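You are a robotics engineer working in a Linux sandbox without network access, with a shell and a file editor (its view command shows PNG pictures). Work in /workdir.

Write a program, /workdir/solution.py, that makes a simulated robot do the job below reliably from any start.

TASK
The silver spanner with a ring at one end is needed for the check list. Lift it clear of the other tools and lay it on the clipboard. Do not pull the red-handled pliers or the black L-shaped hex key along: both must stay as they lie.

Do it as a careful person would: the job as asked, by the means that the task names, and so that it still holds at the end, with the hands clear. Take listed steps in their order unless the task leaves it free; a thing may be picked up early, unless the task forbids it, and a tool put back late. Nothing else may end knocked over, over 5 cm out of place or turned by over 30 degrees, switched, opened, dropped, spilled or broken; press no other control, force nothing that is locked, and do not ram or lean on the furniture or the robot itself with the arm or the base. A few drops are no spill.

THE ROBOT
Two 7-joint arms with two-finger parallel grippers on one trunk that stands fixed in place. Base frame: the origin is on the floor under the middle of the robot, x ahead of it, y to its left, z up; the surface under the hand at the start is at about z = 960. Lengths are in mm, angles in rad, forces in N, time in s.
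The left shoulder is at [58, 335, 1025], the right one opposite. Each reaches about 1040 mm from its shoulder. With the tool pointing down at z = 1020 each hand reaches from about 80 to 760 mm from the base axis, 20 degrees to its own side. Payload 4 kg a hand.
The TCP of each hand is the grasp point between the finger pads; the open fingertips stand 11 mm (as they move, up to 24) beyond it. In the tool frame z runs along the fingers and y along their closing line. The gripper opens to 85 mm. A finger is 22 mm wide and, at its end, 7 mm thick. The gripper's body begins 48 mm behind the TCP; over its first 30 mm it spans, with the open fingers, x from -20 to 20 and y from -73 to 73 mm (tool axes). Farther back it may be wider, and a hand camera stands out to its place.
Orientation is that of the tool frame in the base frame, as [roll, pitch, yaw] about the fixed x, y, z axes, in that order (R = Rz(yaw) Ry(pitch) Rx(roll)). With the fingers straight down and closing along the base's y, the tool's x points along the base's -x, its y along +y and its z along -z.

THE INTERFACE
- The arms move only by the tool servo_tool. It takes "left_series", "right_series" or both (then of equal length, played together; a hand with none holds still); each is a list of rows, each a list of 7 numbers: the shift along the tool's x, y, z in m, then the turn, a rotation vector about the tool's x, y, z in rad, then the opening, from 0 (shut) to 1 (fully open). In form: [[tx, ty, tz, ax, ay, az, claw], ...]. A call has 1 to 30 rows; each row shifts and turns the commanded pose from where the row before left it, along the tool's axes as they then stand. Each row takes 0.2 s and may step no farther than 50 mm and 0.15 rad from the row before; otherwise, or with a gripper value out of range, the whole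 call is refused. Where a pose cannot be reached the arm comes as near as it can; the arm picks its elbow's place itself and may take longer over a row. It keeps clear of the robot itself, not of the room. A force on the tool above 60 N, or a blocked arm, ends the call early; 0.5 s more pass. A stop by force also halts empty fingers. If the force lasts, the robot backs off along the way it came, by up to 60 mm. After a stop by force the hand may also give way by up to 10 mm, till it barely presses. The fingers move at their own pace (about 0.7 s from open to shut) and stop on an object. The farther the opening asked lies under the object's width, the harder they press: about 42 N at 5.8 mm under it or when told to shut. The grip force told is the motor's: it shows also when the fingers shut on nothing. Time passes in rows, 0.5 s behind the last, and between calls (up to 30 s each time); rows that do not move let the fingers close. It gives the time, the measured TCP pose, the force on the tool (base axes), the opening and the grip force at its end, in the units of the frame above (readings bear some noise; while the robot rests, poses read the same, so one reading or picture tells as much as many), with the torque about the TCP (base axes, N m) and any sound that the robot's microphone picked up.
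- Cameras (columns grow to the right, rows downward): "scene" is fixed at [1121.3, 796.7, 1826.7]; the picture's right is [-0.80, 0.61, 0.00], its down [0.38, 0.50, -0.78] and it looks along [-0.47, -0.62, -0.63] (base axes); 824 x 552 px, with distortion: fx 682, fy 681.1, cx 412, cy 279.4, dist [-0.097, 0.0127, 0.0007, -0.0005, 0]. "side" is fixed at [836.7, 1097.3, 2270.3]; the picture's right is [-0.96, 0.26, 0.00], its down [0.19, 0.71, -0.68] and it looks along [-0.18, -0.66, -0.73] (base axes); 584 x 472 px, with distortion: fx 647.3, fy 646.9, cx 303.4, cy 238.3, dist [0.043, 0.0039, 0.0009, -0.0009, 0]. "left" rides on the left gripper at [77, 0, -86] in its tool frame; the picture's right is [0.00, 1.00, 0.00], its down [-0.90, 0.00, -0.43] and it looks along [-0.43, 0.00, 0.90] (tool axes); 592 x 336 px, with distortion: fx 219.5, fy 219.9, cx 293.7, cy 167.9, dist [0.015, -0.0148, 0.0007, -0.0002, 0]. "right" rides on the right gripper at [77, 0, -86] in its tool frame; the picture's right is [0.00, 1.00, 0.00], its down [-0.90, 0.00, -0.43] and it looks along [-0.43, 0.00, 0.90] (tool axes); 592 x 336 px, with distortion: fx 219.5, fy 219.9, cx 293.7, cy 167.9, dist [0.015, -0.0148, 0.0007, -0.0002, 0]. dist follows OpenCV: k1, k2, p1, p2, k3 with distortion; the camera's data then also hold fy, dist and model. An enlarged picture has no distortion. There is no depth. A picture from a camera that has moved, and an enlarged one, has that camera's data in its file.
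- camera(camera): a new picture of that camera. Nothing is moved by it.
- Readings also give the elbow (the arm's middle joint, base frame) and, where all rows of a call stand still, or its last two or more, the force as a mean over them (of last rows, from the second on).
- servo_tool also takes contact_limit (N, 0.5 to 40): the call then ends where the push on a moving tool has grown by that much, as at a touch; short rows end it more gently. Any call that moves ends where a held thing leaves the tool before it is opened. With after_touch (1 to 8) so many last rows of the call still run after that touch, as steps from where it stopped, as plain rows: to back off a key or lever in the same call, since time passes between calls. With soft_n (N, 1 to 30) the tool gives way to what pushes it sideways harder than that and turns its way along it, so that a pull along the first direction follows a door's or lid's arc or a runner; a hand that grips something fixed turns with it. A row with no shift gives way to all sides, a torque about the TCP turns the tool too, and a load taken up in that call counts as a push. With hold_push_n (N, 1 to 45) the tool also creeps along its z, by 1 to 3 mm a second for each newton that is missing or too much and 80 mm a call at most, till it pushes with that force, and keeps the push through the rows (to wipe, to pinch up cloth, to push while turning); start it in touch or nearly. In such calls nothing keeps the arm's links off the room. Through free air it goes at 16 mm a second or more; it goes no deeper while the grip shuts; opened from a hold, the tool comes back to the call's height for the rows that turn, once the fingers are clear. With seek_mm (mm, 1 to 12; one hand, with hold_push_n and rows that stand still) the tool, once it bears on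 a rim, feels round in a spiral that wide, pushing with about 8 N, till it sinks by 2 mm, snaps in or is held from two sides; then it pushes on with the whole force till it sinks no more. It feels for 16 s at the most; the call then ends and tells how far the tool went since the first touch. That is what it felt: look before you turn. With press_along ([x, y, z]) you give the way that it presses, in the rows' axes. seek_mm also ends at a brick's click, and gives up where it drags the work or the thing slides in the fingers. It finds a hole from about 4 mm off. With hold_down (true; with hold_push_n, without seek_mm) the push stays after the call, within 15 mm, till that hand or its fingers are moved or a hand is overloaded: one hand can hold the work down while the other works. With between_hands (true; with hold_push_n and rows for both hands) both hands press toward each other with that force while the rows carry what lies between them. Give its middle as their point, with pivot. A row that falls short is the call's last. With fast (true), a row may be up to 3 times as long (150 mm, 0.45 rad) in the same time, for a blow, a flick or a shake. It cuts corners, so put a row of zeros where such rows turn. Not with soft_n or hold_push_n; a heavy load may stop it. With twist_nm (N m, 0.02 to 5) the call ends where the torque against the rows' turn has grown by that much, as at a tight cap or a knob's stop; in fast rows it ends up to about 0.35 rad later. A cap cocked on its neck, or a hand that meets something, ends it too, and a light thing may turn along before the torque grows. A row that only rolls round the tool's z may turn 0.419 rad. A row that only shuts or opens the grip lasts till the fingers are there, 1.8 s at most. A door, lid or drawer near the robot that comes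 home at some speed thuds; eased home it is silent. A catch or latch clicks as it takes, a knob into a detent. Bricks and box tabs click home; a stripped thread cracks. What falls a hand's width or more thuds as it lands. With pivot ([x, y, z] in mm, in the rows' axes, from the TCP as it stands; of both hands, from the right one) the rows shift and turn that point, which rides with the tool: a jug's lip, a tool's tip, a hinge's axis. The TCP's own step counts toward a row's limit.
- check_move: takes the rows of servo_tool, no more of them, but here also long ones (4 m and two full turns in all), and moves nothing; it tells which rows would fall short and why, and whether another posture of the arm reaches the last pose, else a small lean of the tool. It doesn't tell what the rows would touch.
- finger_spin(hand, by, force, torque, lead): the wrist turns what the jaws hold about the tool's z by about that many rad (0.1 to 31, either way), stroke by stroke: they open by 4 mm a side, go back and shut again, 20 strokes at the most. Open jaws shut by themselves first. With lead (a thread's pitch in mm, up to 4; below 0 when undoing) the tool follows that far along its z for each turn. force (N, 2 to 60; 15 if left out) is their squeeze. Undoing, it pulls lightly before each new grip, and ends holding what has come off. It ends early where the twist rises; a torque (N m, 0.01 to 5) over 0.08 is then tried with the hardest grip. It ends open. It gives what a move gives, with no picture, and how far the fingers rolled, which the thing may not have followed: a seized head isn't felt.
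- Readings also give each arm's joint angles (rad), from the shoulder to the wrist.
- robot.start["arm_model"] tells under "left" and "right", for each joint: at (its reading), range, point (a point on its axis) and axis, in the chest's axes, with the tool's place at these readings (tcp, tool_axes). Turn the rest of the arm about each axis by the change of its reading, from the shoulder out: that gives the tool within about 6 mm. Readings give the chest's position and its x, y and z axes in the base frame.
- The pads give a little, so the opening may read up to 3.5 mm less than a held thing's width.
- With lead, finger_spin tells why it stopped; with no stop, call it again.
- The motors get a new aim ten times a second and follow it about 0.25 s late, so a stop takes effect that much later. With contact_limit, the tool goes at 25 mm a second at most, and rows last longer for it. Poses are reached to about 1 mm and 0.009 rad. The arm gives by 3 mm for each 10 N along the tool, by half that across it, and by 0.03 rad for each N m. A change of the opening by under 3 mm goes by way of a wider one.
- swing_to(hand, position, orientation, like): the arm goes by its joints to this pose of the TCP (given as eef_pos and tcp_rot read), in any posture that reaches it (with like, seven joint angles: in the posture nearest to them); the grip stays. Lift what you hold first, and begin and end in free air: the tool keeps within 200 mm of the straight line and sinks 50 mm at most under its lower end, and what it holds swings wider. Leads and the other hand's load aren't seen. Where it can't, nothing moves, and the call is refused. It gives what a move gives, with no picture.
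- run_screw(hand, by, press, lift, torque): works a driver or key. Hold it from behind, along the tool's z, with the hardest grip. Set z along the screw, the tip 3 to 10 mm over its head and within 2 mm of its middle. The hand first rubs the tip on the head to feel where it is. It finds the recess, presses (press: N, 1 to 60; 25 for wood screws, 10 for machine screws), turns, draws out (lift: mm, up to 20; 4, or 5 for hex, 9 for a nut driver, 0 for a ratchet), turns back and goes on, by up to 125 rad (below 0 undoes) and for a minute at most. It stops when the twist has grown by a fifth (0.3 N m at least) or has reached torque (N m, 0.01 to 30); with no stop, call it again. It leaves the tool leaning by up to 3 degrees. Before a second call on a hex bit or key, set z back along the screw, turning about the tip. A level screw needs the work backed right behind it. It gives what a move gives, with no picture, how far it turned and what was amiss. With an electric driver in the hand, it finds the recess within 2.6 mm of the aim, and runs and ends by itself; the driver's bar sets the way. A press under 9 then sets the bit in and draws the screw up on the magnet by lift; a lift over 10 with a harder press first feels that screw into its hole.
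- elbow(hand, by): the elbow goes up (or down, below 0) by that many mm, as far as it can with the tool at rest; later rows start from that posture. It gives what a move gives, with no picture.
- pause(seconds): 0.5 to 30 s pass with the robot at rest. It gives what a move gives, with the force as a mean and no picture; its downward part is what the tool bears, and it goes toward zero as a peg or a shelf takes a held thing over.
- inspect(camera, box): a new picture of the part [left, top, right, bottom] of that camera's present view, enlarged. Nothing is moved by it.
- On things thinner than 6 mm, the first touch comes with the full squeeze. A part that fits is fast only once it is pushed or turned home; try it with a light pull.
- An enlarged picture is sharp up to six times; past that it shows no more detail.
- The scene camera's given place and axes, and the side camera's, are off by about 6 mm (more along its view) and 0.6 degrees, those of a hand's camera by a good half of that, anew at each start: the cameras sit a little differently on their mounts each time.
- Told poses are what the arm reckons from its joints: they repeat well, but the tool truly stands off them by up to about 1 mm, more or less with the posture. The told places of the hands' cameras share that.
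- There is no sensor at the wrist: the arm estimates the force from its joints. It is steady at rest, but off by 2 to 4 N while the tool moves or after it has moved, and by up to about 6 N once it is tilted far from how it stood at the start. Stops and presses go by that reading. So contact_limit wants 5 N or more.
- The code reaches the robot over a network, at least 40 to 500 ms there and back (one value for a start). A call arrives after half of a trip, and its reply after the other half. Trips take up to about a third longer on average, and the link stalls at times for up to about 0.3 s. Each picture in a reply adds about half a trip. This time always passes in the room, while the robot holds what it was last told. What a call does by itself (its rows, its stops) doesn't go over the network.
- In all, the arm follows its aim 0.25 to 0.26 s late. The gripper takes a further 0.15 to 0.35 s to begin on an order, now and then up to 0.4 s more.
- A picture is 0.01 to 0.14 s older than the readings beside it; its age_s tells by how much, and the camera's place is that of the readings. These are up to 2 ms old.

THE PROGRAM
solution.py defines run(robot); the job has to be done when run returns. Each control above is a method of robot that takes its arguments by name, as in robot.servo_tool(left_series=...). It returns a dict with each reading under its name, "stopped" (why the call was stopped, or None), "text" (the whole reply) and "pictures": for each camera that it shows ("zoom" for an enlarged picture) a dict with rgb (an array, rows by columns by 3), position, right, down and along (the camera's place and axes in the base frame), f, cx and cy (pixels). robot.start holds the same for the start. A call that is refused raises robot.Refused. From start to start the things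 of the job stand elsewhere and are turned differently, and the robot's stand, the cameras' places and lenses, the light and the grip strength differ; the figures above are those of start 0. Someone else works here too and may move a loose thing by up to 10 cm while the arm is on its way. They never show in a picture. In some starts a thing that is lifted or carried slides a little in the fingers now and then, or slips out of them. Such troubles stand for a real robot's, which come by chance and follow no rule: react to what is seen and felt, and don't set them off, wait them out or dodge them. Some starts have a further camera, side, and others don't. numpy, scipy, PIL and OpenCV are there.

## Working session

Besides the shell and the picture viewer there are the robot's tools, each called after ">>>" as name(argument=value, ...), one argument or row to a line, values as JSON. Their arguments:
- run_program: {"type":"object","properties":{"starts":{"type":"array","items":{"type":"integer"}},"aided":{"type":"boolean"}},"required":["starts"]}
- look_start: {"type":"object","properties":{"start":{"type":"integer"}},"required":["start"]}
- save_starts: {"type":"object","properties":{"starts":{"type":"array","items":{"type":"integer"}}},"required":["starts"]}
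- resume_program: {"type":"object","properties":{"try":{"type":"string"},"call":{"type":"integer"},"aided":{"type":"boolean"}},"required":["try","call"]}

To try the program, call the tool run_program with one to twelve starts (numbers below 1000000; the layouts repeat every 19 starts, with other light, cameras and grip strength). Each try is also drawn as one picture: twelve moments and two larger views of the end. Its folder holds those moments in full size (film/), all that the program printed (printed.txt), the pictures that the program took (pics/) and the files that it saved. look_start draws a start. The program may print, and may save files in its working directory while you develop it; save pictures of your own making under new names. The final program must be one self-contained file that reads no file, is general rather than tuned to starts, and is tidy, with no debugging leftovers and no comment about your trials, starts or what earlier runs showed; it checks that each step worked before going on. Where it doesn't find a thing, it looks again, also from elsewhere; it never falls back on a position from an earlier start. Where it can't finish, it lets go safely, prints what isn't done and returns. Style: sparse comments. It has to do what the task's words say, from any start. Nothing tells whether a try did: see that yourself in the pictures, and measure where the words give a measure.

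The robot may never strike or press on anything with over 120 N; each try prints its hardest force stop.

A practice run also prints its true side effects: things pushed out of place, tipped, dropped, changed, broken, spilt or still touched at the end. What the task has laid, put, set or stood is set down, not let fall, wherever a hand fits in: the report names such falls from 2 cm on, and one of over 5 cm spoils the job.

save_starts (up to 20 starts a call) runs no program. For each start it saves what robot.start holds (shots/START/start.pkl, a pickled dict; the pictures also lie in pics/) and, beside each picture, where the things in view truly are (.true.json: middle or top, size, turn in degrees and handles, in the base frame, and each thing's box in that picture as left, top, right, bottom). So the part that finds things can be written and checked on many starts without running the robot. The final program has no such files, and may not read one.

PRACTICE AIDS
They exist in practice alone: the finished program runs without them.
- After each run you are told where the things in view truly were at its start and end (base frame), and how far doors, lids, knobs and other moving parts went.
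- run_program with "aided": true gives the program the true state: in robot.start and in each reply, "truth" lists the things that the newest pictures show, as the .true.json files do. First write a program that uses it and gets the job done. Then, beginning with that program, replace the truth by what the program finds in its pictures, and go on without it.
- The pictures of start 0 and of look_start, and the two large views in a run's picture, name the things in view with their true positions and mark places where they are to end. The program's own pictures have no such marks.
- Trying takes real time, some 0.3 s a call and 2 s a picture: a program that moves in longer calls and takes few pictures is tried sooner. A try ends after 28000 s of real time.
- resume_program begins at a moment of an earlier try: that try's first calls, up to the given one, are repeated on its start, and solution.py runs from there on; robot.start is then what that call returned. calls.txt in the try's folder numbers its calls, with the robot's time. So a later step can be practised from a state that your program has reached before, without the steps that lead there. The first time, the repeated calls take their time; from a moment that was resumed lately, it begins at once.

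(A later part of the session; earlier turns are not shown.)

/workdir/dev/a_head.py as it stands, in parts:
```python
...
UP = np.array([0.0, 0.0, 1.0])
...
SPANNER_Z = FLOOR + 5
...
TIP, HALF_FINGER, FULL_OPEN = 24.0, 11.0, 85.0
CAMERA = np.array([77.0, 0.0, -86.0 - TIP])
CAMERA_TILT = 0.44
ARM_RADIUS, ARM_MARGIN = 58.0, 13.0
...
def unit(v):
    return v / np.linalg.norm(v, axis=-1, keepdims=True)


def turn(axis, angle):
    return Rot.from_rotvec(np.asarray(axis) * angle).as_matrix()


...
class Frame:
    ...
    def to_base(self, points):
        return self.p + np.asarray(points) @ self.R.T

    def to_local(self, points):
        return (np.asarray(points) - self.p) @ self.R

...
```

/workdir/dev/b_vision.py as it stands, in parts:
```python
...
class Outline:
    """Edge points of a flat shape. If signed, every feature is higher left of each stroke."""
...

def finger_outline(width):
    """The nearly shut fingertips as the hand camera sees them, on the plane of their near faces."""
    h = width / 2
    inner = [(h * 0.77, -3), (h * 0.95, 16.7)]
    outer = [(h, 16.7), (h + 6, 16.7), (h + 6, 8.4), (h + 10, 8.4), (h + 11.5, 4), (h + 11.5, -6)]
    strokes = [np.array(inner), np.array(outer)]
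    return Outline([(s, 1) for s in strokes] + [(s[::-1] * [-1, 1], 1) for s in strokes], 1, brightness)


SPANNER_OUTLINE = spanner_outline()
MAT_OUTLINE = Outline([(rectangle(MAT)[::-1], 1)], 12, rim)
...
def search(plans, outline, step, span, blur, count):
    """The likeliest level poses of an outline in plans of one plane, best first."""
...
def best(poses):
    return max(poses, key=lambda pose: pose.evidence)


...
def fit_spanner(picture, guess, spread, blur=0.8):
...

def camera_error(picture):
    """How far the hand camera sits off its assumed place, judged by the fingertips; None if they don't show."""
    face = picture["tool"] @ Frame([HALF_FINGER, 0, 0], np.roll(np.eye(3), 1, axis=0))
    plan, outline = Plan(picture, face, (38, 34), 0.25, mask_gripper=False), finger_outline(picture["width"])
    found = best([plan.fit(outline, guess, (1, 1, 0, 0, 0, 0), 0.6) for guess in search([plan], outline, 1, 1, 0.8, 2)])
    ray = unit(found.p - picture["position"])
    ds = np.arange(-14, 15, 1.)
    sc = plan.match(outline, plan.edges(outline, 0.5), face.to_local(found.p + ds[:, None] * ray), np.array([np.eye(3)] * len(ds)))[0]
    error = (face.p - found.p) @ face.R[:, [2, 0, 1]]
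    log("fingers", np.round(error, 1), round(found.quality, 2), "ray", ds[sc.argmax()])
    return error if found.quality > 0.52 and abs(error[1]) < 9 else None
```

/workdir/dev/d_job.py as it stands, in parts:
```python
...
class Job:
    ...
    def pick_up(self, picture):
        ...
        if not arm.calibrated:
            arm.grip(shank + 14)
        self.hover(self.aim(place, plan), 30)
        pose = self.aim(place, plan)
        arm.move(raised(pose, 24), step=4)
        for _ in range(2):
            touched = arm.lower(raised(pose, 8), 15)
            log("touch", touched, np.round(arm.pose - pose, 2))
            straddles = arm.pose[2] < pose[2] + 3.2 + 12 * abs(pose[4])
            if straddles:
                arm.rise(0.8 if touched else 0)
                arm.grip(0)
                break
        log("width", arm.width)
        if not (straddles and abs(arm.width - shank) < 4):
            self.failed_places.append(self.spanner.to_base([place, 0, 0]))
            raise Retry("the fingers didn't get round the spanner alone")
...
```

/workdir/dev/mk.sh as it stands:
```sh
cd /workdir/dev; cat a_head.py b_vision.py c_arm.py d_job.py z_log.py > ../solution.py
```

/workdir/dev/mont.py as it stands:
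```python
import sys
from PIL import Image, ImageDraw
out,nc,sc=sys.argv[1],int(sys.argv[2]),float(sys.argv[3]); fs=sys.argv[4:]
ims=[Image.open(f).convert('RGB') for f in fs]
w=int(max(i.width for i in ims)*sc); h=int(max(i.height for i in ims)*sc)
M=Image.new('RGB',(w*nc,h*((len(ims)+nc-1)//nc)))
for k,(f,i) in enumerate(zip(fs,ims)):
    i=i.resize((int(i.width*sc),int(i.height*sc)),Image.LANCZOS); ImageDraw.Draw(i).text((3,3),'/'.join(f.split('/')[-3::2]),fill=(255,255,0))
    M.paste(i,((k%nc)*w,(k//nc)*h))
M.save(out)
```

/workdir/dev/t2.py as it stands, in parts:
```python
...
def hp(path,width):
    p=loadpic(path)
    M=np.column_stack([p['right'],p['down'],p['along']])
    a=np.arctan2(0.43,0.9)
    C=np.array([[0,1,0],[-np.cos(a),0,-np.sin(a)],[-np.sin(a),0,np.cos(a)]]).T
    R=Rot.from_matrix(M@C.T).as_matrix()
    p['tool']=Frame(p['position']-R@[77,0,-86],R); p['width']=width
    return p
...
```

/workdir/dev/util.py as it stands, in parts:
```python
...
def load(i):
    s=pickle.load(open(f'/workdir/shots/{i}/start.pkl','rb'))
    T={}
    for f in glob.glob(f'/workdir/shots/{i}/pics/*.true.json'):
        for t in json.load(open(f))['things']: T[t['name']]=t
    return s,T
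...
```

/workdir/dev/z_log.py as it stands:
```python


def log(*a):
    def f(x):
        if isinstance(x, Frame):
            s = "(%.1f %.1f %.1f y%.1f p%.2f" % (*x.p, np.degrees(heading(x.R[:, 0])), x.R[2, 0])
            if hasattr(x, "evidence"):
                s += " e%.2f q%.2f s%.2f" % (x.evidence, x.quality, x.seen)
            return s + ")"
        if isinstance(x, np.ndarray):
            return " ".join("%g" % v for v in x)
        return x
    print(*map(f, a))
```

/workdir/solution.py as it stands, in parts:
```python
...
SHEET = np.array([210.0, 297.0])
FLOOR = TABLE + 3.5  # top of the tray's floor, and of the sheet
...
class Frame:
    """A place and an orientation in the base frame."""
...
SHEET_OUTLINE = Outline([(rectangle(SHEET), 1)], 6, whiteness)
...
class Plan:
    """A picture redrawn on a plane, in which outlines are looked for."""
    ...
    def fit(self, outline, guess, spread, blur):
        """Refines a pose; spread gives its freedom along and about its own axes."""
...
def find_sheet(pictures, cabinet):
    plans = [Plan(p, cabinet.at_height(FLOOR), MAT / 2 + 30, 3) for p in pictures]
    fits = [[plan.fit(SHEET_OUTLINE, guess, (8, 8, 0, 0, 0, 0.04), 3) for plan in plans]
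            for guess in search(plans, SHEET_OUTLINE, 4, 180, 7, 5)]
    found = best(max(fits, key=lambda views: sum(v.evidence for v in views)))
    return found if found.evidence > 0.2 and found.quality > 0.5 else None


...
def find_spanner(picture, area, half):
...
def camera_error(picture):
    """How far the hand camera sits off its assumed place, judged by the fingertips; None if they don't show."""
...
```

>>> run_program(
  starts=[10,4,17],
)

```text
start 10: the program ran to its end; ended at 85 s after 45 calls; force stops 0; side effects: none; picture: runs/010_start10/film.png
truly, at the start (base frame, mm): spanner middle [494.0, 1.0, 968.0], turned -135.0 degrees; clipboard middle [695.0, 209.0, 969.0], turned -164.0 degrees; pliers middle [520.0, -26.0, 972.0], turned -135.0 degrees; hex key middle [462.0, 33.0, 966.0], turned -135.0 degrees; blue carry tray middle [495.0, 1.0, 972.0], turned -135.0 degrees; green parts bin middle [575.0, -94.0, 1413.0], turned -135.0 degrees; top tool cabinet drawer middle [531.0, 176.0, 872.0], slid to 0.0 (shut 0.0, open 375.0); second tool cabinet drawer middle [531.0, 176.0, 779.0], slid to 0.0 (shut 0.0, open 375.0); black parts bin middle [730.0, 62.0, 1413.0], turned -135.0 degrees
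truly, at the end (base frame, mm): spanner middle [693.0, 207.0, 968.0], turned -105.0 degrees; clipboard middle [695.0, 209.0, 969.0], turned -164.0 degrees; pliers middle [520.0, -26.0, 972.0], turned -135.0 degrees; hex key middle [462.0, 33.0, 966.0], turned -135.0 degrees; top tool cabinet drawer middle [531.0, 176.0, 872.0], slid to 0.0 (shut 0.0, open 375.0); blue carry tray middle [495.0, 1.0, 972.0], turned -135.0 degrees; green parts bin middle [575.0, -94.0, 1413.0], turned -135.0 degrees; second tool cabinet drawer middle [531.0, 176.0, 779.0], slid to 0.0 (shut 0.0, open 375.0)
truly, parts that move: top tool cabinet drawer slides from 0 (shut) to 375 (open) mm: 0 at the start, 0 to 0 on the way, 0 at the end; second tool cabinet drawer slides from 0 (shut) to 375 (open) mm: 0 at the start, 0 to 0 on the way, 0 at the end; third tool cabinet drawer slides from 0 (shut) to 375 (open) mm: 0 at the start, 0 to 0 on the way, 0 at the end; fourth tool cabinet drawer slides from 0 (shut) to 375 (open) mm: 0 at the start, 0 to 0 on the way, 0 at the end
cabinet (605.2 109.7 960.0 y45.0 p0.00)
cabinet (606.9 110.3 960.0 y45.0 p0.00)
sheet (693.6 210.8 963.5 y-163.9 p0.00 e0.48 q0.83 s0.76)
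guess (495.8 3.0 964.2 y-135.1 p-0.06 e0.56 q0.76 s1.00)
look (495.1 0.5 960.9 y-135.7 p0.00 e0.58 q0.78 s1.00)
plan 1 0 0.52 place 29.0
fingers 0 -0.6 -7.1 0.66 ray 2.0
refit (496.4 2.6 965.0 y-135.6 p0.01 e0.38 q0.79 s0.65)
refit (496.3 2.8 963.6 y-135.7 p0.02 e0.34 q0.76 s0.61)
touch True 0.14 -0.35 0.51 -0 0.04 0.01
width 14.0
held 14.0 (496.5 3.3 1007.8 y-135.6 p0.00) (497.6 2.9 1007.4 y-135.9 p0.00 e0.17 q0.68 s0.36) (497.4 3.2 1007.1 y-135.8 p0.02 e0.17 q0.68 s0.35)
lay 684.26 177.63 970.6 -1.85 0 0.52
held 14.0 (693.0 210.7 1008.0 y-105.5 p0.00) (694.7 210.4 1007.0 y-106.2 p0.00 e0.20 q0.74 s0.38) (694.8 210.5 1006.3 y-106.2 p0.01 e0.20 q0.74 s0.38)
sheet (684.3 215.3 963.5 y-163.7 p0.00 e0.46 q0.66 s1.00)
down True -0.94 -0.13 0.04 0 0 0 14.0
look (693.8 210.6 965.2 y-105.2 p0.02 e0.51 q0.71 s1.00)
check (697.0 207.0 963.5 y-162.6 p0.00 e0.31 q0.76 s0.56)
The spanner lies on the clipboard.

start 4: the program ran to its end; ended at 91 s after 46 calls; force stops 0; side effects: none; picture: runs/010_start4/film.png
truly, at the start (base frame, mm): spanner middle [768.0, -293.0, 968.0], turned -45.0 degrees; clipboard middle [642.0, 37.0, 969.0], turned -40.0 degrees; pliers middle [795.0, -267.0, 972.0], turned -45.0 degrees; hex key middle [736.0, -325.0, 966.0], turned -45.0 degrees; blue parts bin middle [631.0, 179.0, 1413.0], turned -45.0 degrees
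truly, at the end (base frame, mm): spanner middle [639.0, 30.0, 968.0], turned -1.0 degrees; clipboard middle [642.0, 37.0, 969.0], turned -40.0 degrees; pliers middle [795.0, -267.0, 972.0], turned -45.0 degrees; hex key middle [736.0, -325.0, 966.0], turned -45.0 degrees
truly, parts that move: top tool cabinet drawer slides from 0 (shut) to 375 (open) mm: 0 at the start, 0 to 0 on the way, 0 at the end; second tool cabinet drawer slides from 0 (shut) to 375 (open) mm: 0 at the start, 0 to 0 on the way, 0 at the end; third tool cabinet drawer slides from 0 (shut) to 375 (open) mm: 0 at the start, 0 to 0 on the way, 0 at the end; fourth tool cabinet drawer slides from 0 (shut) to 375 (open) mm: 0 at the start, 0 to 0 on the way, 0 at the end
cabinet (749.1 -111.1 960.0 y135.3 p0.00)
cabinet (747.8 -110.0 960.0 y135.2 p0.00)
sheet (635.5 29.2 963.5 y140.1 p0.00 e0.48 q0.86 s0.72)
guess (767.1 -295.5 966.0 y-45.6 p-0.02 e0.48 q0.68 s1.00)
look (765.1 -291.0 965.2 y-45.6 p0.03 e0.46 q0.66 s1.00)
plan 1 0 0.35 place 30.0
fingers 0 -0.2 -1.3 0.65 ray 0.0
refit (765.0 -290.8 970.5 y-45.7 p0.03 e0.47 q0.76 s0.85)
refit (765.2 -291.2 965.6 y-45.7 p0.05 e0.41 q0.79 s0.69)
touch True -0.25 -0.66 0.5 0 -0 0
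width 14.4
held 14.4 (764.6 -291.5 1008.1 y-45.7 p0.00) (765.5 -290.1 1008.4 y-46.9 p0.01 e0.21 q0.74 s0.39) (765.7 -290.9 1000.2 y-46.6 p0.16 e0.23 q0.76 s0.41)
lay 669.87 28.77 968.56 -0.01 0.07 0.35
held 14.4 (636.6 28.7 1009.3 y-0.8 p-0.00) (636.6 30.5 1008.9 y-1.8 p-0.00 e0.17 q0.62 s0.40) (636.8 30.8 1004.7 y-2.3 p0.06 e0.17 q0.63 s0.40)
sheet (637.2 32.9 963.5 y140.3 p0.00 e0.57 q0.77 s1.00)
down True 0.46 -0.21 0.87 -0 -0 0 14.4
look (636.2 29.5 966.2 y-0.8 p0.01 e0.43 q0.63 s1.00)
check (635.6 30.3 963.5 y140.5 p0.00 e0.36 q0.77 s0.64)
The spanner lies on the clipboard.

start 17: the program ran to its end; ended at 92 s after 46 calls; force stops 0; side effects: none; picture: runs/010_start17/film.png
truly, at the start (base frame, mm): spanner middle [401.0, 165.0, 968.0], turned -135.0 degrees; clipboard middle [734.0, 263.0, 969.0], turned -141.0 degrees; pliers middle [426.0, 138.0, 972.0], turned -135.0 degrees; hex key middle [369.0, 197.0, 966.0], turned -135.0 degrees; green parts bin middle [575.0, -23.0, 1413.0], turned -135.0 degrees; blue carry tray middle [401.0, 165.0, 972.0], turned -135.0 degrees; top tool cabinet drawer middle [531.0, 247.0, 872.0], slid to 0.0 (shut 0.0, open 375.0); black parts bin middle [730.0, 132.0, 1413.0], turned -135.0 degrees; second tool cabinet drawer middle [531.0, 247.0, 779.0], slid to 0.0 (shut 0.0, open 375.0)
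truly, at the end (base frame, mm): spanner middle [720.0, 278.0, 968.0], turned -105.0 degrees; clipboard middle [734.0, 263.0, 969.0], turned -141.0 degrees; pliers middle [426.0, 138.0, 972.0], turned -135.0 degrees; hex key middle [369.0, 197.0, 966.0], turned -135.0 degrees; blue carry tray middle [401.0, 165.0, 972.0], turned -135.0 degrees; top tool cabinet drawer middle [531.0, 247.0, 872.0], slid to 0.0 (shut 0.0, open 375.0); green parts bin middle [575.0, -23.0, 1413.0], turned -135.0 degrees
truly, parts that move: top tool cabinet drawer slides from 0 (shut) to 375 (open) mm: 0 at the start, 0 to 0 on the way, 0 at the end; second tool cabinet drawer slides from 0 (shut) to 375 (open) mm: 0 at the start, 0 to 0 on the way, 0 at the end; third tool cabinet drawer slides from 0 (shut) to 375 (open) mm: 0 at the start, 0 to 0 on the way, 0 at the end; fourth tool cabinet drawer slides from 0 (shut) to 375 (open) mm: 0 at the start, 0 to 0 on the way, 0 at the end
cabinet (599.9 177.2 960.0 y44.3 p0.00)
cabinet (601.0 177.9 960.0 y44.4 p0.00)
sheet (730.2 270.1 963.5 y-141.4 p0.00 e0.47 q0.86 s0.71)
guess (401.7 165.7 966.2 y-135.7 p-0.04 e0.52 q0.72 s1.00)
look (402.0 165.0 965.1 y-135.6 p0.01 e0.50 q0.70 s1.00)
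plan 1 0 0.35 place 30.0
fingers 0 0.6 -4.1 0.67 ray -2.0
refit (402.5 167.0 969.0 y-135.6 p0.02 e0.45 q0.78 s0.77)
refit (402.5 166.9 968.4 y-135.5 p0.04 e0.42 q0.84 s0.66)
touch True -1.12 -0.32 0.72 0 0 0
width 14.3
held 14.3 (402.4 167.2 1008.9 y-135.5 p0.00) (401.8 167.7 1009.7 y-134.8 p0.00 e0.20 q0.75 s0.37) (401.8 167.5 1005.0 y-135.0 p0.11 e0.21 q0.75 s0.38)
lay 711.57 248.53 968.63 -1.84 0.07 0.35
held 14.3 (721.2 283.1 1008.1 y-105.3 p-0.00) (720.1 283.1 1009.3 y-104.5 p0.00 e0.14 q0.57 s0.38) (720.8 282.4 1004.4 y-105.7 p0.13 e0.14 q0.58 s0.38)
sheet (746.3 273.6 963.5 y-141.4 p0.00 e0.50 q0.70 s1.00)
down True -0.86 -0.68 0.75 -0 -0.01 -0 14.3
look (721.4 280.9 969.1 y-106.0 p0.02 e0.55 q0.75 s1.00)
check (731.4 267.8 963.5 y-140.9 p0.00 e0.36 q0.74 s0.67)
The spanner lies on the clipboard.
```

```bash
cd /workdir; wc -l solution.py; python3 dev/mont.py /tmp/m.png 3 0.9 $(ls runs/010_start17/pics/*_left.png | sed -n '2p;6,12p') $(ls runs/010_start4/pics/*_right.png | sed -n '9p')
```

```text
851 solution.py
```

View /tmp/m.png

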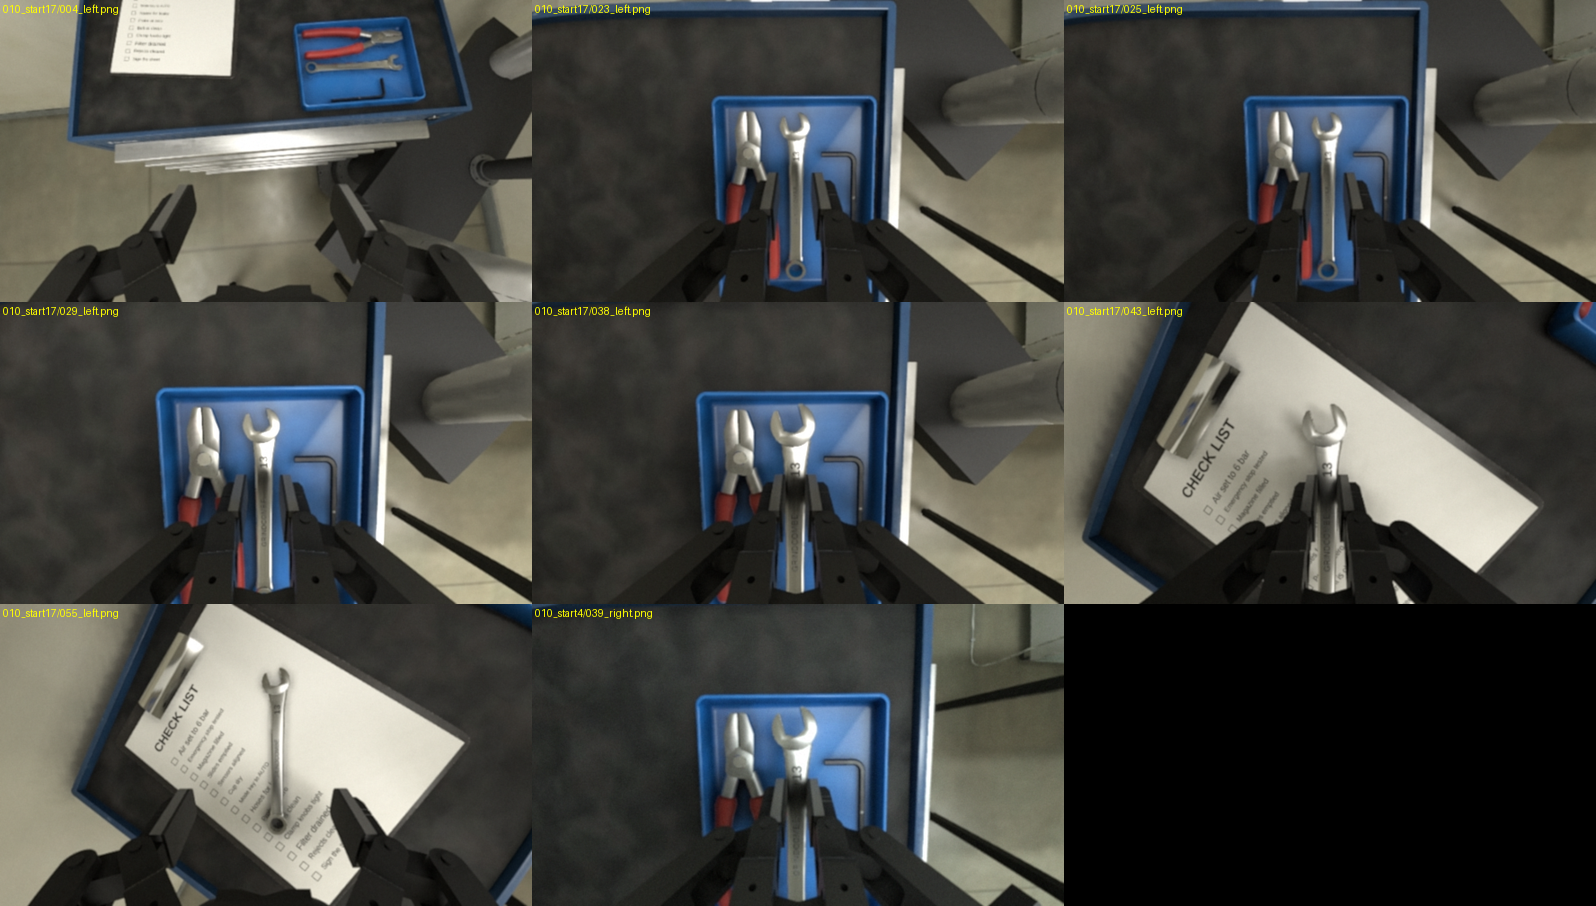

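```bash
cd /workdir/dev; sed -i 's/    print(\*map(f, a))/    with open("log.txt", "a") as out:\n        print(*map(f, a), file=out)/' z_log.py; sed -i 's/straddles = arm.pose\[2\] < pose\[2\] + 3.2 + 12 \* abs(pose\[4\])/straddles = arm.pose[2] < pose[2] + 3.2 + 12 * abs(arm.pose[4])/' d_job.py; sh mk.sh; tail -5 ../solution.py
```

```text
        if isinstance(x, np.ndarray):
            return " ".join("%g" % v for v in x)
        return x
    with open("log.txt", "a") as out:
        print(*map(f, a), file=out)
```

>>> run_program(
  starts=[0,1,2,5,6,7,8,9],
)

```text
start 0: the program ran to its end; ended at 91 s after 45 calls; force stops 0; side effects: none; picture: runs/011_start0/film.png
truly, at the start (base frame, mm): spanner middle [473.0, 22.0, 968.0], turned -135.0 degrees; clipboard middle [675.0, 154.0, 969.0], turned -133.0 degrees; pliers middle [499.0, -5.0, 972.0], turned -135.0 degrees; hex key middle [441.0, 54.0, 966.0], turned -135.0 degrees; blue carry tray middle [473.0, 22.0, 972.0], turned -135.0 degrees; top tool cabinet drawer middle [531.0, 176.0, 872.0], slid to 0.0 (shut 0.0, open 375.0); green parts bin middle [575.0, -94.0, 1413.0], turned -135.0 degrees; second tool cabinet drawer middle [531.0, 176.0, 779.0], slid to 0.0 (shut 0.0, open 375.0); blue barrel cap middle [696.0, 63.0, 1369.0], turned 135.0 degrees; blue barrel cap middle [734.0, 25.0, 1369.0], turned 135.0 degrees; black parts bin middle [730.0, 62.0, 1413.0], turned -135.0 degrees
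truly, at the end (base frame, mm): spanner middle [666.0, 156.0, 968.0], turned -104.0 degrees; clipboard middle [675.0, 154.0, 969.0], turned -132.0 degrees; pliers middle [499.0, -5.0, 972.0], turned -135.0 degrees; hex key middle [441.0, 54.0, 966.0], turned -135.0 degrees; blue carry tray middle [473.0, 22.0, 972.0], turned -135.0 degrees; top tool cabinet drawer middle [531.0, 176.0, 872.0], slid to 0.0 (shut 0.0, open 375.0); blue barrel cap middle [696.0, 63.0, 1369.0], turned 135.0 degrees; second tool cabinet drawer middle [531.0, 176.0, 779.0], slid to 0.0 (shut 0.0, open 375.0); green parts bin middle [575.0, -94.0, 1413.0], turned -135.0 degrees; black parts bin middle [730.0, 62.0, 1413.0], turned -135.0 degrees; blue barrel cap middle [734.0, 25.0, 1369.0], turned 135.0 degrees
truly, parts that move: top tool cabinet drawer slides from 0 (shut) to 375 (open) mm: 0 at the start, 0 to 0 on the way, 0 at the end; second tool cabinet drawer slides from 0 (shut) to 375 (open) mm: 0 at the start, 0 to 0 on the way, 0 at the end; third tool cabinet drawer slides from 0 (shut) to 375 (open) mm: 0 at the start, 0 to 0 on the way, 0 at the end; fourth tool cabinet drawer slides from 0 (shut) to 375 (open) mm: 0 at the start, 0 to 0 on the way, 0 at the end
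The spanner lies on the clipboard.

start 1: the program ran to its end; ended at 84 s after 45 calls; force stops 0; side effects: none; picture: runs/011_start1/film.png
truly, at the start (base frame, mm): spanner middle [465.0, 30.0, 968.0], turned -135.0 degrees; clipboard middle [668.0, 240.0, 969.0], turned -139.0 degrees; pliers middle [491.0, 3.0, 972.0], turned -135.0 degrees; hex key middle [433.0, 62.0, 966.0], turned -135.0 degrees; blue carry tray middle [466.0, 30.0, 972.0], turned -135.0 degrees; green parts bin middle [575.0, -94.0, 1413.0], turned -135.0 degrees; top tool cabinet drawer middle [531.0, 176.0, 872.0], slid to 0.0 (shut 0.0, open 375.0)
truly, at the end (base frame, mm): spanner middle [668.0, 233.0, 968.0], turned -135.0 degrees; clipboard middle [668.0, 240.0, 969.0], turned -139.0 degrees; pliers middle [491.0, 3.0, 972.0], turned -135.0 degrees; hex key middle [433.0, 62.0, 966.0], turned -135.0 degrees; blue carry tray middle [466.0, 30.0, 972.0], turned -135.0 degrees; top tool cabinet drawer middle [531.0, 176.0, 872.0], slid to 0.0 (shut 0.0, open 375.0); second tool cabinet drawer middle [531.0, 176.0, 779.0], slid to 0.0 (shut 0.0, open 375.0); green parts bin middle [575.0, -94.0, 1413.0], turned -135.0 degrees
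truly, parts that move: top tool cabinet drawer slides from 0 (shut) to 375 (open) mm: 0 at the start, 0 to 0 on the way, 0 at the end; second tool cabinet drawer slides from 0 (shut) to 375 (open) mm: 0 at the start, 0 to 0 on the way, 0 at the end; third tool cabinet drawer slides from 0 (shut) to 375 (open) mm: 0 at the start, 0 to 0 on the way, 0 at the end; fourth tool cabinet drawer slides from 0 (shut) to 375 (open) mm: 0 at the start, 0 to 0 on the way, 0 at the end
The spanner lies on the clipboard.

start 2: the program ran to its end; ended at 158 s after 95 calls; force stops 0; side effects: none; picture: runs/011_start2/film.png
truly, at the start (base frame, mm): spanner middle [487.0, 8.0, 968.0], turned -135.0 degrees; clipboard middle [734.0, 235.0, 969.0], turned 33.0 degrees; pliers middle [513.0, -19.0, 972.0], turned -135.0 degrees; hex key middle [455.0, 40.0, 966.0], turned -135.0 degrees; blue carry tray middle [488.0, 8.0, 972.0], turned -135.0 degrees; green parts bin middle [575.0, -94.0, 1413.0], turned -135.0 degrees; top tool cabinet drawer middle [531.0, 176.0, 872.0], slid to 0.0 (shut 0.0, open 375.0); blue barrel cap middle [734.0, 25.0, 1369.0], turned 135.0 degrees
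truly, at the end (base frame, mm): spanner middle [735.0, 228.0, 968.0], turned -78.0 degrees; clipboard middle [734.0, 235.0, 969.0], turned 33.0 degrees; pliers middle [513.0, -19.0, 972.0], turned -135.0 degrees; hex key middle [455.0, 40.0, 966.0], turned -135.0 degrees; top tool cabinet drawer middle [531.0, 176.0, 872.0], slid to 0.0 (shut 0.0, open 375.0); blue carry tray middle [488.0, 8.0, 972.0], turned -135.0 degrees; second tool cabinet drawer middle [531.0, 176.0, 779.0], slid to 0.0 (shut 0.0, open 375.0); green parts bin middle [575.0, -94.0, 1413.0], turned -135.0 degrees
truly, parts that move: top tool cabinet drawer slides from 0 (shut) to 375 (open) mm: 0 at the start, 0 to 0 on the way, 0 at the end; second tool cabinet drawer slides from 0 (shut) to 375 (open) mm: 0 at the start, 0 to 0 on the way, 0 at the end; third tool cabinet drawer slides from 0 (shut) to 375 (open) mm: 0 at the start, 0 to 0 on the way, 0 at the end; fourth tool cabinet drawer slides from 0 (shut) to 375 (open) mm: 0 at the start, 0 to 0 on the way, 0 at the end
Trying again: stopped in row 10 (left hand): the held thing left the tool; the commanded pose is now the measured one.
Trying again: the spanner slipped out of the fingers.
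The spanner lies on the clipboard.

start 5: the program ran to its end; ended at 83 s after 45 calls; force stops 0; side effects: none; picture: runs/011_start5/film.png
truly, at the start (base frame, mm): spanner middle [457.0, 160.0, 968.0], turned -135.0 degrees; clipboard middle [733.0, 316.0, 969.0], turned 6.0 degrees; pliers middle [482.0, 133.0, 972.0], turned -135.0 degrees; hex key middle [425.0, 192.0, 966.0], turned -135.0 degrees; blue carry tray middle [457.0, 160.0, 972.0], turned -135.0 degrees; push-in hose coupling middle [609.0, 45.0, 1368.0], turned 130.0 degrees
truly, at the end (base frame, mm): spanner middle [718.0, 326.0, 968.0], turned -137.0 degrees; clipboard middle [733.0, 316.0, 969.0], turned 6.0 degrees; pliers middle [482.0, 133.0, 972.0], turned -135.0 degrees; hex key middle [425.0, 192.0, 966.0], turned -135.0 degrees; blue carry tray middle [457.0, 160.0, 972.0], turned -135.0 degrees; top tool cabinet drawer middle [602.0, 317.0, 872.0], slid to 0.0 (shut 0.0, open 375.0)
truly, parts that move: top tool cabinet drawer slides from 0 (shut) to 375 (open) mm: 0 at the start, 0 to 0 on the way, 0 at the end; second tool cabinet drawer slides from 0 (shut) to 375 (open) mm: 0 at the start, 0 to 0 on the way, 0 at the end; third tool cabinet drawer slides from 0 (shut) to 375 (open) mm: 0 at the start, 0 to 0 on the way, 0 at the end; fourth tool cabinet drawer slides from 0 (shut) to 375 (open) mm: 0 at the start, 0 to 0 on the way, 0 at the end
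The spanner lies on the clipboard.

start 6: the program ran to its end; ended at 57 s after 32 calls; force stops 0; side effects: none; picture: runs/011_start6/film.png
truly, at the start (base frame, mm): spanner middle [376.0, 8.0, 968.0], turned -135.0 degrees; clipboard middle [653.0, 182.0, 969.0], turned -35.0 degrees; pliers middle [402.0, -18.0, 972.0], turned -135.0 degrees; hex key middle [344.0, 40.0, 966.0], turned -135.0 degrees; blue carry tray middle [376.0, 8.0, 972.0], turned -135.0 degrees; top tool cabinet drawer middle [531.0, 176.0, 872.0], slid to 0.0 (shut 0.0, open 375.0); green parts bin middle [575.0, -94.0, 1413.0], turned -135.0 degrees; second tool cabinet drawer middle [531.0, 176.0, 779.0], slid to 0.0 (shut 0.0, open 375.0); blue barrel cap middle [696.0, 63.0, 1369.0], turned 135.0 degrees; black parts bin middle [730.0, 62.0, 1413.0], turned -135.0 degrees
truly, at the end (base frame, mm): spanner middle [375.0, 10.0, 968.0], turned -137.0 degrees; clipboard middle [653.0, 182.0, 969.0], turned -35.0 degrees; pliers middle [401.0, -18.0, 972.0], turned -135.0 degrees; hex key middle [344.0, 40.0, 966.0], turned -135.0 degrees; blue carry tray middle [376.0, 9.0, 972.0], turned -135.0 degrees; top tool cabinet drawer middle [531.0, 176.0, 872.0], slid to 0.0 (shut 0.0, open 375.0); blue barrel cap middle [696.0, 63.0, 1369.0], turned 135.0 degrees; second tool cabinet drawer middle [531.0, 176.0, 779.0], slid to 0.0 (shut 0.0, open 375.0); green parts bin middle [575.0, -94.0, 1413.0], turned -135.0 degrees; black parts bin middle [730.0, 62.0, 1413.0], turned -135.0 degrees
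truly, parts that move: top tool cabinet drawer slides from 0 (shut) to 375 (open) mm: 0 at the start, 0 to 0 on the way, 0 at the end; second tool cabinet drawer slides from 0 (shut) to 375 (open) mm: 0 at the start, 0 to 0 on the way, 0 at the end; third tool cabinet drawer slides from 0 (shut) to 375 (open) mm: 0 at the start, 0 to 0 on the way, 0 at the end
Trying again: the fingers didn't get round the spanner alone.
Not done, the spanner isn't known to lie on the clipboard: stopped in row 1 (left hand): the held thing left the tool; the commanded pose is now the measured one.

start 7: the program ran to its end; ended at 88 s after 45 calls; force stops 0; side effects: none; picture: runs/011_start7/film.png
truly, at the start (base frame, mm): spanner middle [428.0, 61.0, 968.0], turned -135.0 degrees; clipboard middle [671.0, 272.0, 969.0], turned 140.0 degrees; pliers middle [454.0, 34.0, 972.0], turned -135.0 degrees; hex key middle [397.0, 93.0, 966.0], turned -135.0 degrees; blue carry tray middle [429.0, 61.0, 972.0], turned -135.0 degrees; push-in hose coupling middle [573.0, -62.0, 1368.0], turned 130.0 degrees; push-in hose coupling middle [593.0, -42.0, 1368.0], turned 137.0 degrees; push-in hose coupling middle [613.0, -22.0, 1368.0], turned 122.0 degrees; green parts bin middle [610.0, -59.0, 1413.0], turned -135.0 degrees; top tool cabinet drawer middle [567.0, 211.0, 872.0], slid to 0.0 (shut 0.0, open 375.0)
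truly, at the end (base frame, mm): spanner middle [676.0, 273.0, 968.0], turned -135.0 degrees; clipboard middle [671.0, 272.0, 969.0], turned 140.0 degrees; pliers middle [454.0, 34.0, 972.0], turned -135.0 degrees; hex key middle [397.0, 93.0, 966.0], turned -135.0 degrees; blue carry tray middle [429.0, 61.0, 972.0], turned -135.0 degrees; top tool cabinet drawer middle [567.0, 211.0, 872.0], slid to 0.0 (shut 0.0, open 375.0); push-in hose coupling middle [573.0, -62.0, 1368.0], turned 130.0 degrees
truly, parts that move: top tool cabinet drawer slides from 0 (shut) to 375 (open) mm: 0 at the start, 0 to 0 on the way, 0 at the end; second tool cabinet drawer slides from 0 (shut) to 375 (open) mm: 0 at the start, 0 to 0 on the way, 0 at the end; third tool cabinet drawer slides from 0 (shut) to 375 (open) mm: 0 at the start, 0 to 0 on the way, 0 at the end; fourth tool cabinet drawer slides from 0 (shut) to 375 (open) mm: 0 at the start, 0 to 0 on the way, 0 at the end
The spanner lies on the clipboard.

start 8: the program ran to its end; ended at 234 s after 144 calls; force stops 0; side effects: none; picture: runs/011_start8/film.png
truly, at the start (base frame, mm): spanner middle [403.0, 92.0, 968.0], turned -135.0 degrees; clipboard middle [658.0, 226.0, 969.0], turned -128.0 degrees; pliers middle [428.0, 65.0, 972.0], turned -135.0 degrees; hex key middle [371.0, 124.0, 966.0], turned -135.0 degrees; blue carry tray middle [403.0, 92.0, 972.0], turned -135.0 degrees; green parts bin middle [575.0, -94.0, 1413.0], turned -135.0 degrees; top tool cabinet drawer middle [531.0, 176.0, 872.0], slid to 0.0 (shut 0.0, open 375.0); blue barrel cap middle [734.0, 25.0, 1369.0], turned 135.0 degrees; second tool cabinet drawer middle [531.0, 176.0, 779.0], slid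 to 0.0 (shut 0.0, open 375.0); black parts bin middle [730.0, 62.0, 1413.0], turned -135.0 degrees
truly, at the end (base frame, mm): spanner middle [403.0, 92.0, 968.0], turned -135.0 degrees; clipboard middle [658.0, 226.0, 969.0], turned -128.0 degrees; pliers middle [428.0, 65.0, 972.0], turned -135.0 degrees; hex key middle [371.0, 124.0, 966.0], turned -135.0 degrees; blue carry tray middle [403.0, 92.0, 972.0], turned -135.0 degrees; top tool cabinet drawer middle [531.0, 176.0, 872.0], slid to 0.0 (shut 0.0, open 375.0)
truly, parts that move: top tool cabinet drawer slides from 0 (shut) to 375 (open) mm: 0 at the start, 0 to 0 on the way, 0 at the end; second tool cabinet drawer slides from 0 (shut) to 375 (open) mm: 0 at the start, 0 to 0 on the way, 0 at the end; third tool cabinet drawer slides from 0 (shut) to 375 (open) mm: 0 at the start, 0 to 0 on the way, 0 at the end; fourth tool cabinet drawer slides from 0 (shut) to 375 (open) mm: 0 at the start, 0 to 0 on the way, 0 at the end
Trying again: the fingers didn't get round the spanner alone.
Trying again: the fingers didn't get round the spanner alone.
Trying again: the fingers didn't get round the spanner alone.
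Trying again: the fingers didn't get round the spanner alone.
Trying again: the fingers didn't get round the spanner alone.
Trying again: the fingers didn't get round the spanner alone.
Trying again: the fingers didn't get round the spanner alone.
Trying again: the fingers didn't get round the spanner alone.
Not done, the spanner isn't known to lie on the clipboard: too many attempts failed.

start 9: the program ran to its end; ended at 221 s after 141 calls; force stops 0; side effects: none; picture: runs/011_start9/film.png
truly, at the start (base frame, mm): spanner middle [397.0, 98.0, 968.0], turned -135.0 degrees; clipboard middle [670.0, 193.0, 969.0], turned 33.0 degrees; pliers middle [422.0, 71.0, 972.0], turned -135.0 degrees; hex key middle [365.0, 130.0, 966.0], turned -135.0 degrees; blue carry tray middle [397.0, 98.0, 972.0], turned -135.0 degrees; green parts bin middle [575.0, -94.0, 1413.0], turned -135.0 degrees; top tool cabinet drawer middle [531.0, 176.0, 872.0], slid to 0.0 (shut 0.0, open 375.0)
truly, at the end (base frame, mm): spanner middle [668.0, 200.0, 968.0], turned -105.0 degrees; clipboard middle [670.0, 193.0, 969.0], turned 33.0 degrees; pliers middle [422.0, 71.0, 972.0], turned -135.0 degrees; hex key middle [365.0, 130.0, 966.0], turned -135.0 degrees; blue carry tray middle [397.0, 98.0, 972.0], turned -135.0 degrees; top tool cabinet drawer middle [531.0, 176.0, 872.0], slid to 0.0 (shut 0.0, open 375.0); green parts bin middle [575.0, -94.0, 1413.0], turned -135.0 degrees
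truly, parts that move: top tool cabinet drawer slides from 0 (shut) to 375 (open) mm: 0 at the start, 0 to 0 on the way, 0 at the end; second tool cabinet drawer slides from 0 (shut) to 375 (open) mm: 0 at the start, 0 to 0 on the way, 0 at the end; third tool cabinet drawer slides from 0 (shut) to 375 (open) mm: 0 at the start, 0 to 0 on the way, 0 at the end; fourth tool cabinet drawer slides from 0 (shut) to 375 (open) mm: 0 at the start, 0 to 0 on the way, 0 at the end
Trying again: the fingers didn't get round the spanner alone.
Trying again: the fingers didn't get round the spanner alone.
Trying again: the fingers didn't get round the spanner alone.
Trying again: the fingers didn't get round the spanner alone.
Trying again: the fingers didn't get round the spanner alone.
Trying again: the fingers didn't get round the spanner alone.
The spanner lies on the clipboard.
```

```bash
cd /workdir/runs; ls 011_start6; for s in 6 8 9; do echo "== $s"; grep -E "^(plan|fingers|touch|width)" 011_start$s/log.txt | head -12; done; echo "== 2"; tail -n +6 011_start2/log.txt | cut -c1-170; grep refit 011_start6/log.txt 011_start8/log.txt | head -4
```

```text
calls.txt
film
film.png
log.txt
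pics
printed.txt
solution.py
== 6
plan 1 0 0 place 30.0
fingers 0 1.9 -7.7 0.71 ray -3.0
touch False 0.21 -0.23 -7.62 -0 -0 0.01
width 0.0
== 8
plan 1 0 0 place 30.0
fingers -0 1.1 -8 0.55 ray -4.0
touch False -0.21 0.67 -6.56 -0.01 -0.01 -0
width 0.0
plan 1 0 0 place 28.0
touch False -0.38 0.66 -7.53 -0 -0 -0
width 0.0
plan 1 0 0 place 27.0
touch False -1.17 0.08 -7.1 -0 -0.01 0.01
width 0.0
plan 1 0 0 place 25.0
touch False -0.1 -0.29 -7.4 0 0 0
== 9
plan 1 0 0 place 30.0
fingers -0 -2 -11.3 0.53 ray -10.0
touch False 0.07 -0.09 -7.12 0 0 -0
width 0.0
plan 1 0 0 place 28.0
touch False 0.87 0.15 -7.29 -0 -0 -0.01
width 0.0
plan 1 0 0 place 26.0
touch False 1.37 -0.38 -7.64 0 0 -0
width 0.0
plan 1 0 0 place 25.0
touch False -0.34 -0.57 -6.87 0 0 0
== 2
plan 1 0.03 0.52 place 30.0
fingers 0 -0.5 -4.3 0.58 ray -4.0
refit (487.5 10.0 973.4 y-135.1 p0.02 e0.37 q0.76 s0.66)
refit (487.3 10.3 973.7 y-135.2 p0.03 e0.32 q0.73 s0.60)
touch True 1.03 -0.25 0.78 -0 0 -0
width 14.4
held 14.4 (488.5 8.1 1008.1 y-135.0 p0.00) (489.4 7.0 1011.2 y-135.9 p0.01 e0.18 q0.67 s0.38) (489.9 7.0 1007.3 y-136.7 p0.12 e0.19 q0.70 s0.37)
lay 734.91 205.49 971.04 -1.57 0 0.52
look (518.7 34.6 974.2 y-137.8 p0.02 e0.41 q0.68 s0.85)
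look (520.4 36.9 983.8 y-137.8 p-0.01 e0.54 q0.74 s1.00)
plan 1 0.03 0.61 place 38.0
refit (519.3 37.5 983.3 y-138.0 p-0.02 e0.34 q0.76 s0.61)
refit (519.4 37.6 983.4 y-137.3 p-0.02 e0.30 q0.73 s0.56)
touch False 0.21 0.31 -6.69 -0 0 0
width 14.8
held 14.8 (519.2 38.8 1023.8 y-137.2 p-0.02) (519.4 38.5 1023.0 y-137.0 p-0.02 e0.14 q0.65 s0.32) (518.8 38.5 1024.8 y-136.6 p-0.07 e0.14 q0.65 s0.32)
lay 733.16 196.47 969.99 -1.61 0 0.63
held 14.8 (734.7 240.5 1015.9 y-92.3 p-0.00) (734.9 239.9 1014.6 y-92.2 p-0.01 e0.14 q0.65 s0.32) (735.0 239.4 1016.1 y-92.1 p-0.05 e0.15 q0.66 s0.32)
sheet (735.0 229.2 963.5 y-146.9 p0.00 e0.54 q0.74 s1.00)
down True 0.17 -0.1 10.22 -0 0.01 -0 0.0
down True -0.24 -0.03 5.85 0 -0 0 0.0
look (735.6 237.3 972.7 y-92.6 p0.02 e0.51 q0.71 s1.00)
plan 1 0.03 0.35 place -11.0
refit (735.0 237.4 976.6 y-92.7 p-0.00 e0.44 q0.64 s1.00)
refit (735.3 237.1 974.6 y-92.4 p-0.00 e0.47 q0.67 s1.00)
touch True 0.12 0.05 0.8 0 -0.01 0
width 13.3
held 13.3 (736.0 237.1 1008.1 y-92.5 p-0.00) (736.7 235.1 1010.0 y-94.1 p0.01 e0.26 q0.68 s0.55) (735.1 235.8 1010.4 y-93.1 p0.03 e0.24 q0.68 s0.49)
lay 733.45 236.04 969.05 -1.35 0 0.35
held 13.3 (736.1 229.8 1008.4 y-77.6 p-0.00) (737.6 228.2 1010.7 y-79.2 p0.01 e0.28 q0.70 s0.55) (736.1 228.5 1010.6 y-78.1 p0.04 e0.25 q0.70 s0.49)
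sheet (725.4 225.0 963.5 y-146.7 p0.00 e0.55 q0.75 s1.00)
down True -1.03 -0.31 0.52 -0 -0 0 13.3
look (734.5 229.8 975.8 y-77.9 p0.00 e0.48 q0.68 s1.00)
check (739.8 223.9 963.5 y-143.9 p0.00 e0.31 q0.81 s0.51)
011_start6/log.txt:refit (375.6 7.8 977.0 y-136.0 p0.03 e0.60 q0.81 s0.97)
011_start6/log.txt:refit (375.0 8.3 977.9 y-135.8 p0.03 e0.61 q0.83 s0.96)
011_start8/log.txt:refit (399.0 89.0 981.9 y-135.3 p0.01 e0.66 q0.86 s1.00)
011_start8/log.txt:refit (398.5 88.7 982.8 y-135.3 p0.01 e0.63 q0.88 s0.92)
```

```bash
cd /workdir/dev; cat > t12.py <<'E'
from t2 import hp
import glob,re,sys
from util import load
exec(open('../solution.py').read())
log=lambda *a:None
for run in sys.argv[1:]:
    i=int(run.split('start')[1]); s,T=load(i%19); side='right' if i%19==4 else 'left'
    L=sorted(glob.glob(f'{run}/pics/*_{side}.png'))[1:]
    ov=hp(L[1],85); look=hp(L[3],85); fing=hp(L[4],21.8)
    cb=T['clipboard']
    sh=find_sheet([ov],Frame([*cb['centre'][:2],960]))
    zs=[Plan(ov,sh,SHEET/2+30,r).fit(SHEET_OUTLINE,sh,(4,4,8,0,0,.02),b) for r,b in ((1.5,1.5),(1,1))]
    sp=find_spanner(look,Frame([*T['spanner']['centre'][:2],0]),(130,130))
    e=camera_error(fing)
    print(i,'sheet dz',[round(z.p[2]-FLOOR,1).item() for z in zs],'q%.2f s%.2f'%(zs[0].quality,zs[0].seen),'spanner dz %.1f'%(sp.p[2]-968.3),'fing',None if e is None else np.round(e,1))
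E
python3 t12.py ../runs/010_* ../runs/011_*
```

```text
10 sheet dz [-2.9, -3.7] q0.78 s0.79 spanner dz -7.1 fing [ 0.  -0.6 -7.1]
17 sheet dz [3.6, 2.7] q0.87 s0.71 spanner dz -3.3 fing [-0.   0.7 -3.6]
4 sheet dz [1.2, 3.3] q0.86 s0.73 spanner dz -2.1 fing [ 0.  -0.2 -1. ]
0 sheet dz [4.0, 3.6] q0.82 s0.69 spanner dz -1.0 fing [-0.  -4.1 -2.8]
1 sheet dz [1.3, 1.6] q0.80 s0.86 spanner dz -1.4 fing [ 0.  -2.1 -5.8]
2 sheet dz [6.5, 6.9] q0.77 s0.68 spanner dz 3.3 fing [-0.  -0.6 -3.9]
5 sheet dz [1.3, 2.0] q0.82 s0.79 spanner dz -1.9 fing [-0.   4.4 -4.3]
6 sheet dz [3.2, 3.4] q0.80 s1.00 spanner dz -3.8 fing [-0.   1.9 -7.6]
7 sheet dz [4.2, 3.3] q0.76 s0.92 spanner dz 0.7 fing [-0.  -1.8 -6.3]
8 sheet dz [5.1, 5.0] q0.80 s0.86 spanner dz 5.0 fing None
9 sheet dz [4.3, 4.8] q0.83 s0.72 spanner dz 0.3 fing None
```

```bash
cd /workdir/dev; python3 - <<'E'
s=open('b_vision.py').read()
a=s.index("def finger_outline"); b=s.index("SPANNER_OUTLINE =")
s=s[:a]+s[b:]
old=s[s.index("def camera_error"):]
new='''def camera_error(picture):
    """How far the hand camera sits beside its line of sight to the fingertips; None if they don't stand out."""
    sight = np.array([HALF_FINGER, 0, 0]) - CAMERA
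    distance, across = np.linalg.norm(sight), np.array([0.0, 1, 0])
    axes = np.column_stack([across, np.cross(-unit(sight), across), -unit(sight)])
    rays = (FINGER_EDGE + across * picture["width"] / 2 - CAMERA) @ axes
    stroke = -distance * rays[:, :2] / rays[:, 2:]
    outline = Outline([(stroke, 1), (stroke[::-1] * [-1, 1], 1)], 0.7, brightness)
    face = picture["tool"] @ Frame([HALF_FINGER, 0, TIP], axes)
    plan = Plan(picture, face, (38, 28), 0.25, mask_gripper=False)
    found = best([plan.fit(outline, guess, (1, 1, 0, 0, 0, 0), 0.6) for guess in search([plan], outline, 1, 1, 0.8, 2)])
    error = -axes @ face.to_local(found.p)
    log("fingers", np.round(error, 1), round(found.quality, 2))
    return error if found.quality > 0.5 and np.linalg.norm(error) < 12 else None

'''
s=s.replace(old,new)
open('b_vision.py','w').write(s)
s=open('a_head.py').read()
s=s.replace('''CAMERA = np.array([77.0, 0.0, -86.0 - TIP])
''','''FINGER_EDGE = np.array([[-11, 0, -1], [11, 0, -1], [11, 6.6, -1], [11, 6.6, -9.7], [11, 10.8, -9.7],
                        [11, 12.4, -14], [11, 12.4, -24]])
CAMERA = np.array([77.0, 0.0, -86.0 - TIP])
''')
open('a_head.py','w').write(s)
E
sh mk.sh
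cat > t13.py <<'E'
from t2 import hp
import glob,re,sys
from util import load
exec(open('../solution.py').read())
Q=[]
log=lambda *a:Q.append(a[-1])
for run in sys.argv[1:]:
    i=int(run.split('start')[1]); s,T=load(i%19); side='right' if i%19==4 else 'left'
    L=sorted(glob.glob(f'{run}/pics/*_{side}.png'))[1:]
    fing=hp(L[4],21.7); e=camera_error(fing)
    if e is None: print(i,None,Q[-1]); continue
    true=Frame([*T['spanner']['centre'][:2],SPANNER_Z],turn(UP,np.radians(T['spanner']['yaw'])))
    out=[]
    for n in (4,6):
        p=hp(L[n],21.7); p['position']=p['position']+p['tool'].R@e
        sp=find_spanner(p,true,(110,60)); sp=fit_spanner(p,sp,(2,1,4,0,0.02,0.01))
        ray=unit(p['tool'].to_base([11,0,24])-p['position'])
        out+=[np.round(true.to_local(sp.p+ray*(SPANNER_Z-sp.p[2])/ray[2])[:2],1),round(sp.p[2]-SPANNER_Z,1)]
    print(i,np.round(e,1),Q[-1],*out)
E
python3 t13.py ../runs/010_* ../runs/011_*
```

```text
10 [-0.  -0.6 -0. ] 0.58 [ 0.3 -0.8] -7.1 [-0.2 -1.5] -6.2
17 [1.1 0.7 0.6] 0.67 [-0.5 -1. ] 0.2 [ 3.3 -1.4] -12.2
4 [ 2.5 -0.4  1.5] 0.65 [-1.5 -0.7] 1.3 [-0.5 -1. ] -1.5
0 None 0.5
1 [-0.  -2.4 -0. ] 0.81 [-1.5 -1. ] 1.6 [-1.6 -1.2] 1.6
2 [ 1.  -0.6  0.6] 0.64 [ 0.3 -0.8] 1.2 [ 2.2 -1.1] -12.3
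5 [0.8 4.6 0.5] 0.81 [0.  1.4] 0.1 [0.4 2.3] -0.8
6 [-0.9  2.1 -0.5] 0.75 [-2.6  0. ] 1.4 [-2.8 -0.4] 1.9
7 [-0.2 -2.1 -0.1] 0.82 [-0.8  0.8] 1.9 [-0.9  0.6] 1.6
8 [-1.1  2.4 -0.6] 0.63 [ 0.9 -1.3] 7.2 [ 1.2 -1.3] 6.6
9 [-2.6 -2.3 -1.6] 0.8 [-0.6 -0.5] 4.3 [-0.6 -0.4] 4.8
```

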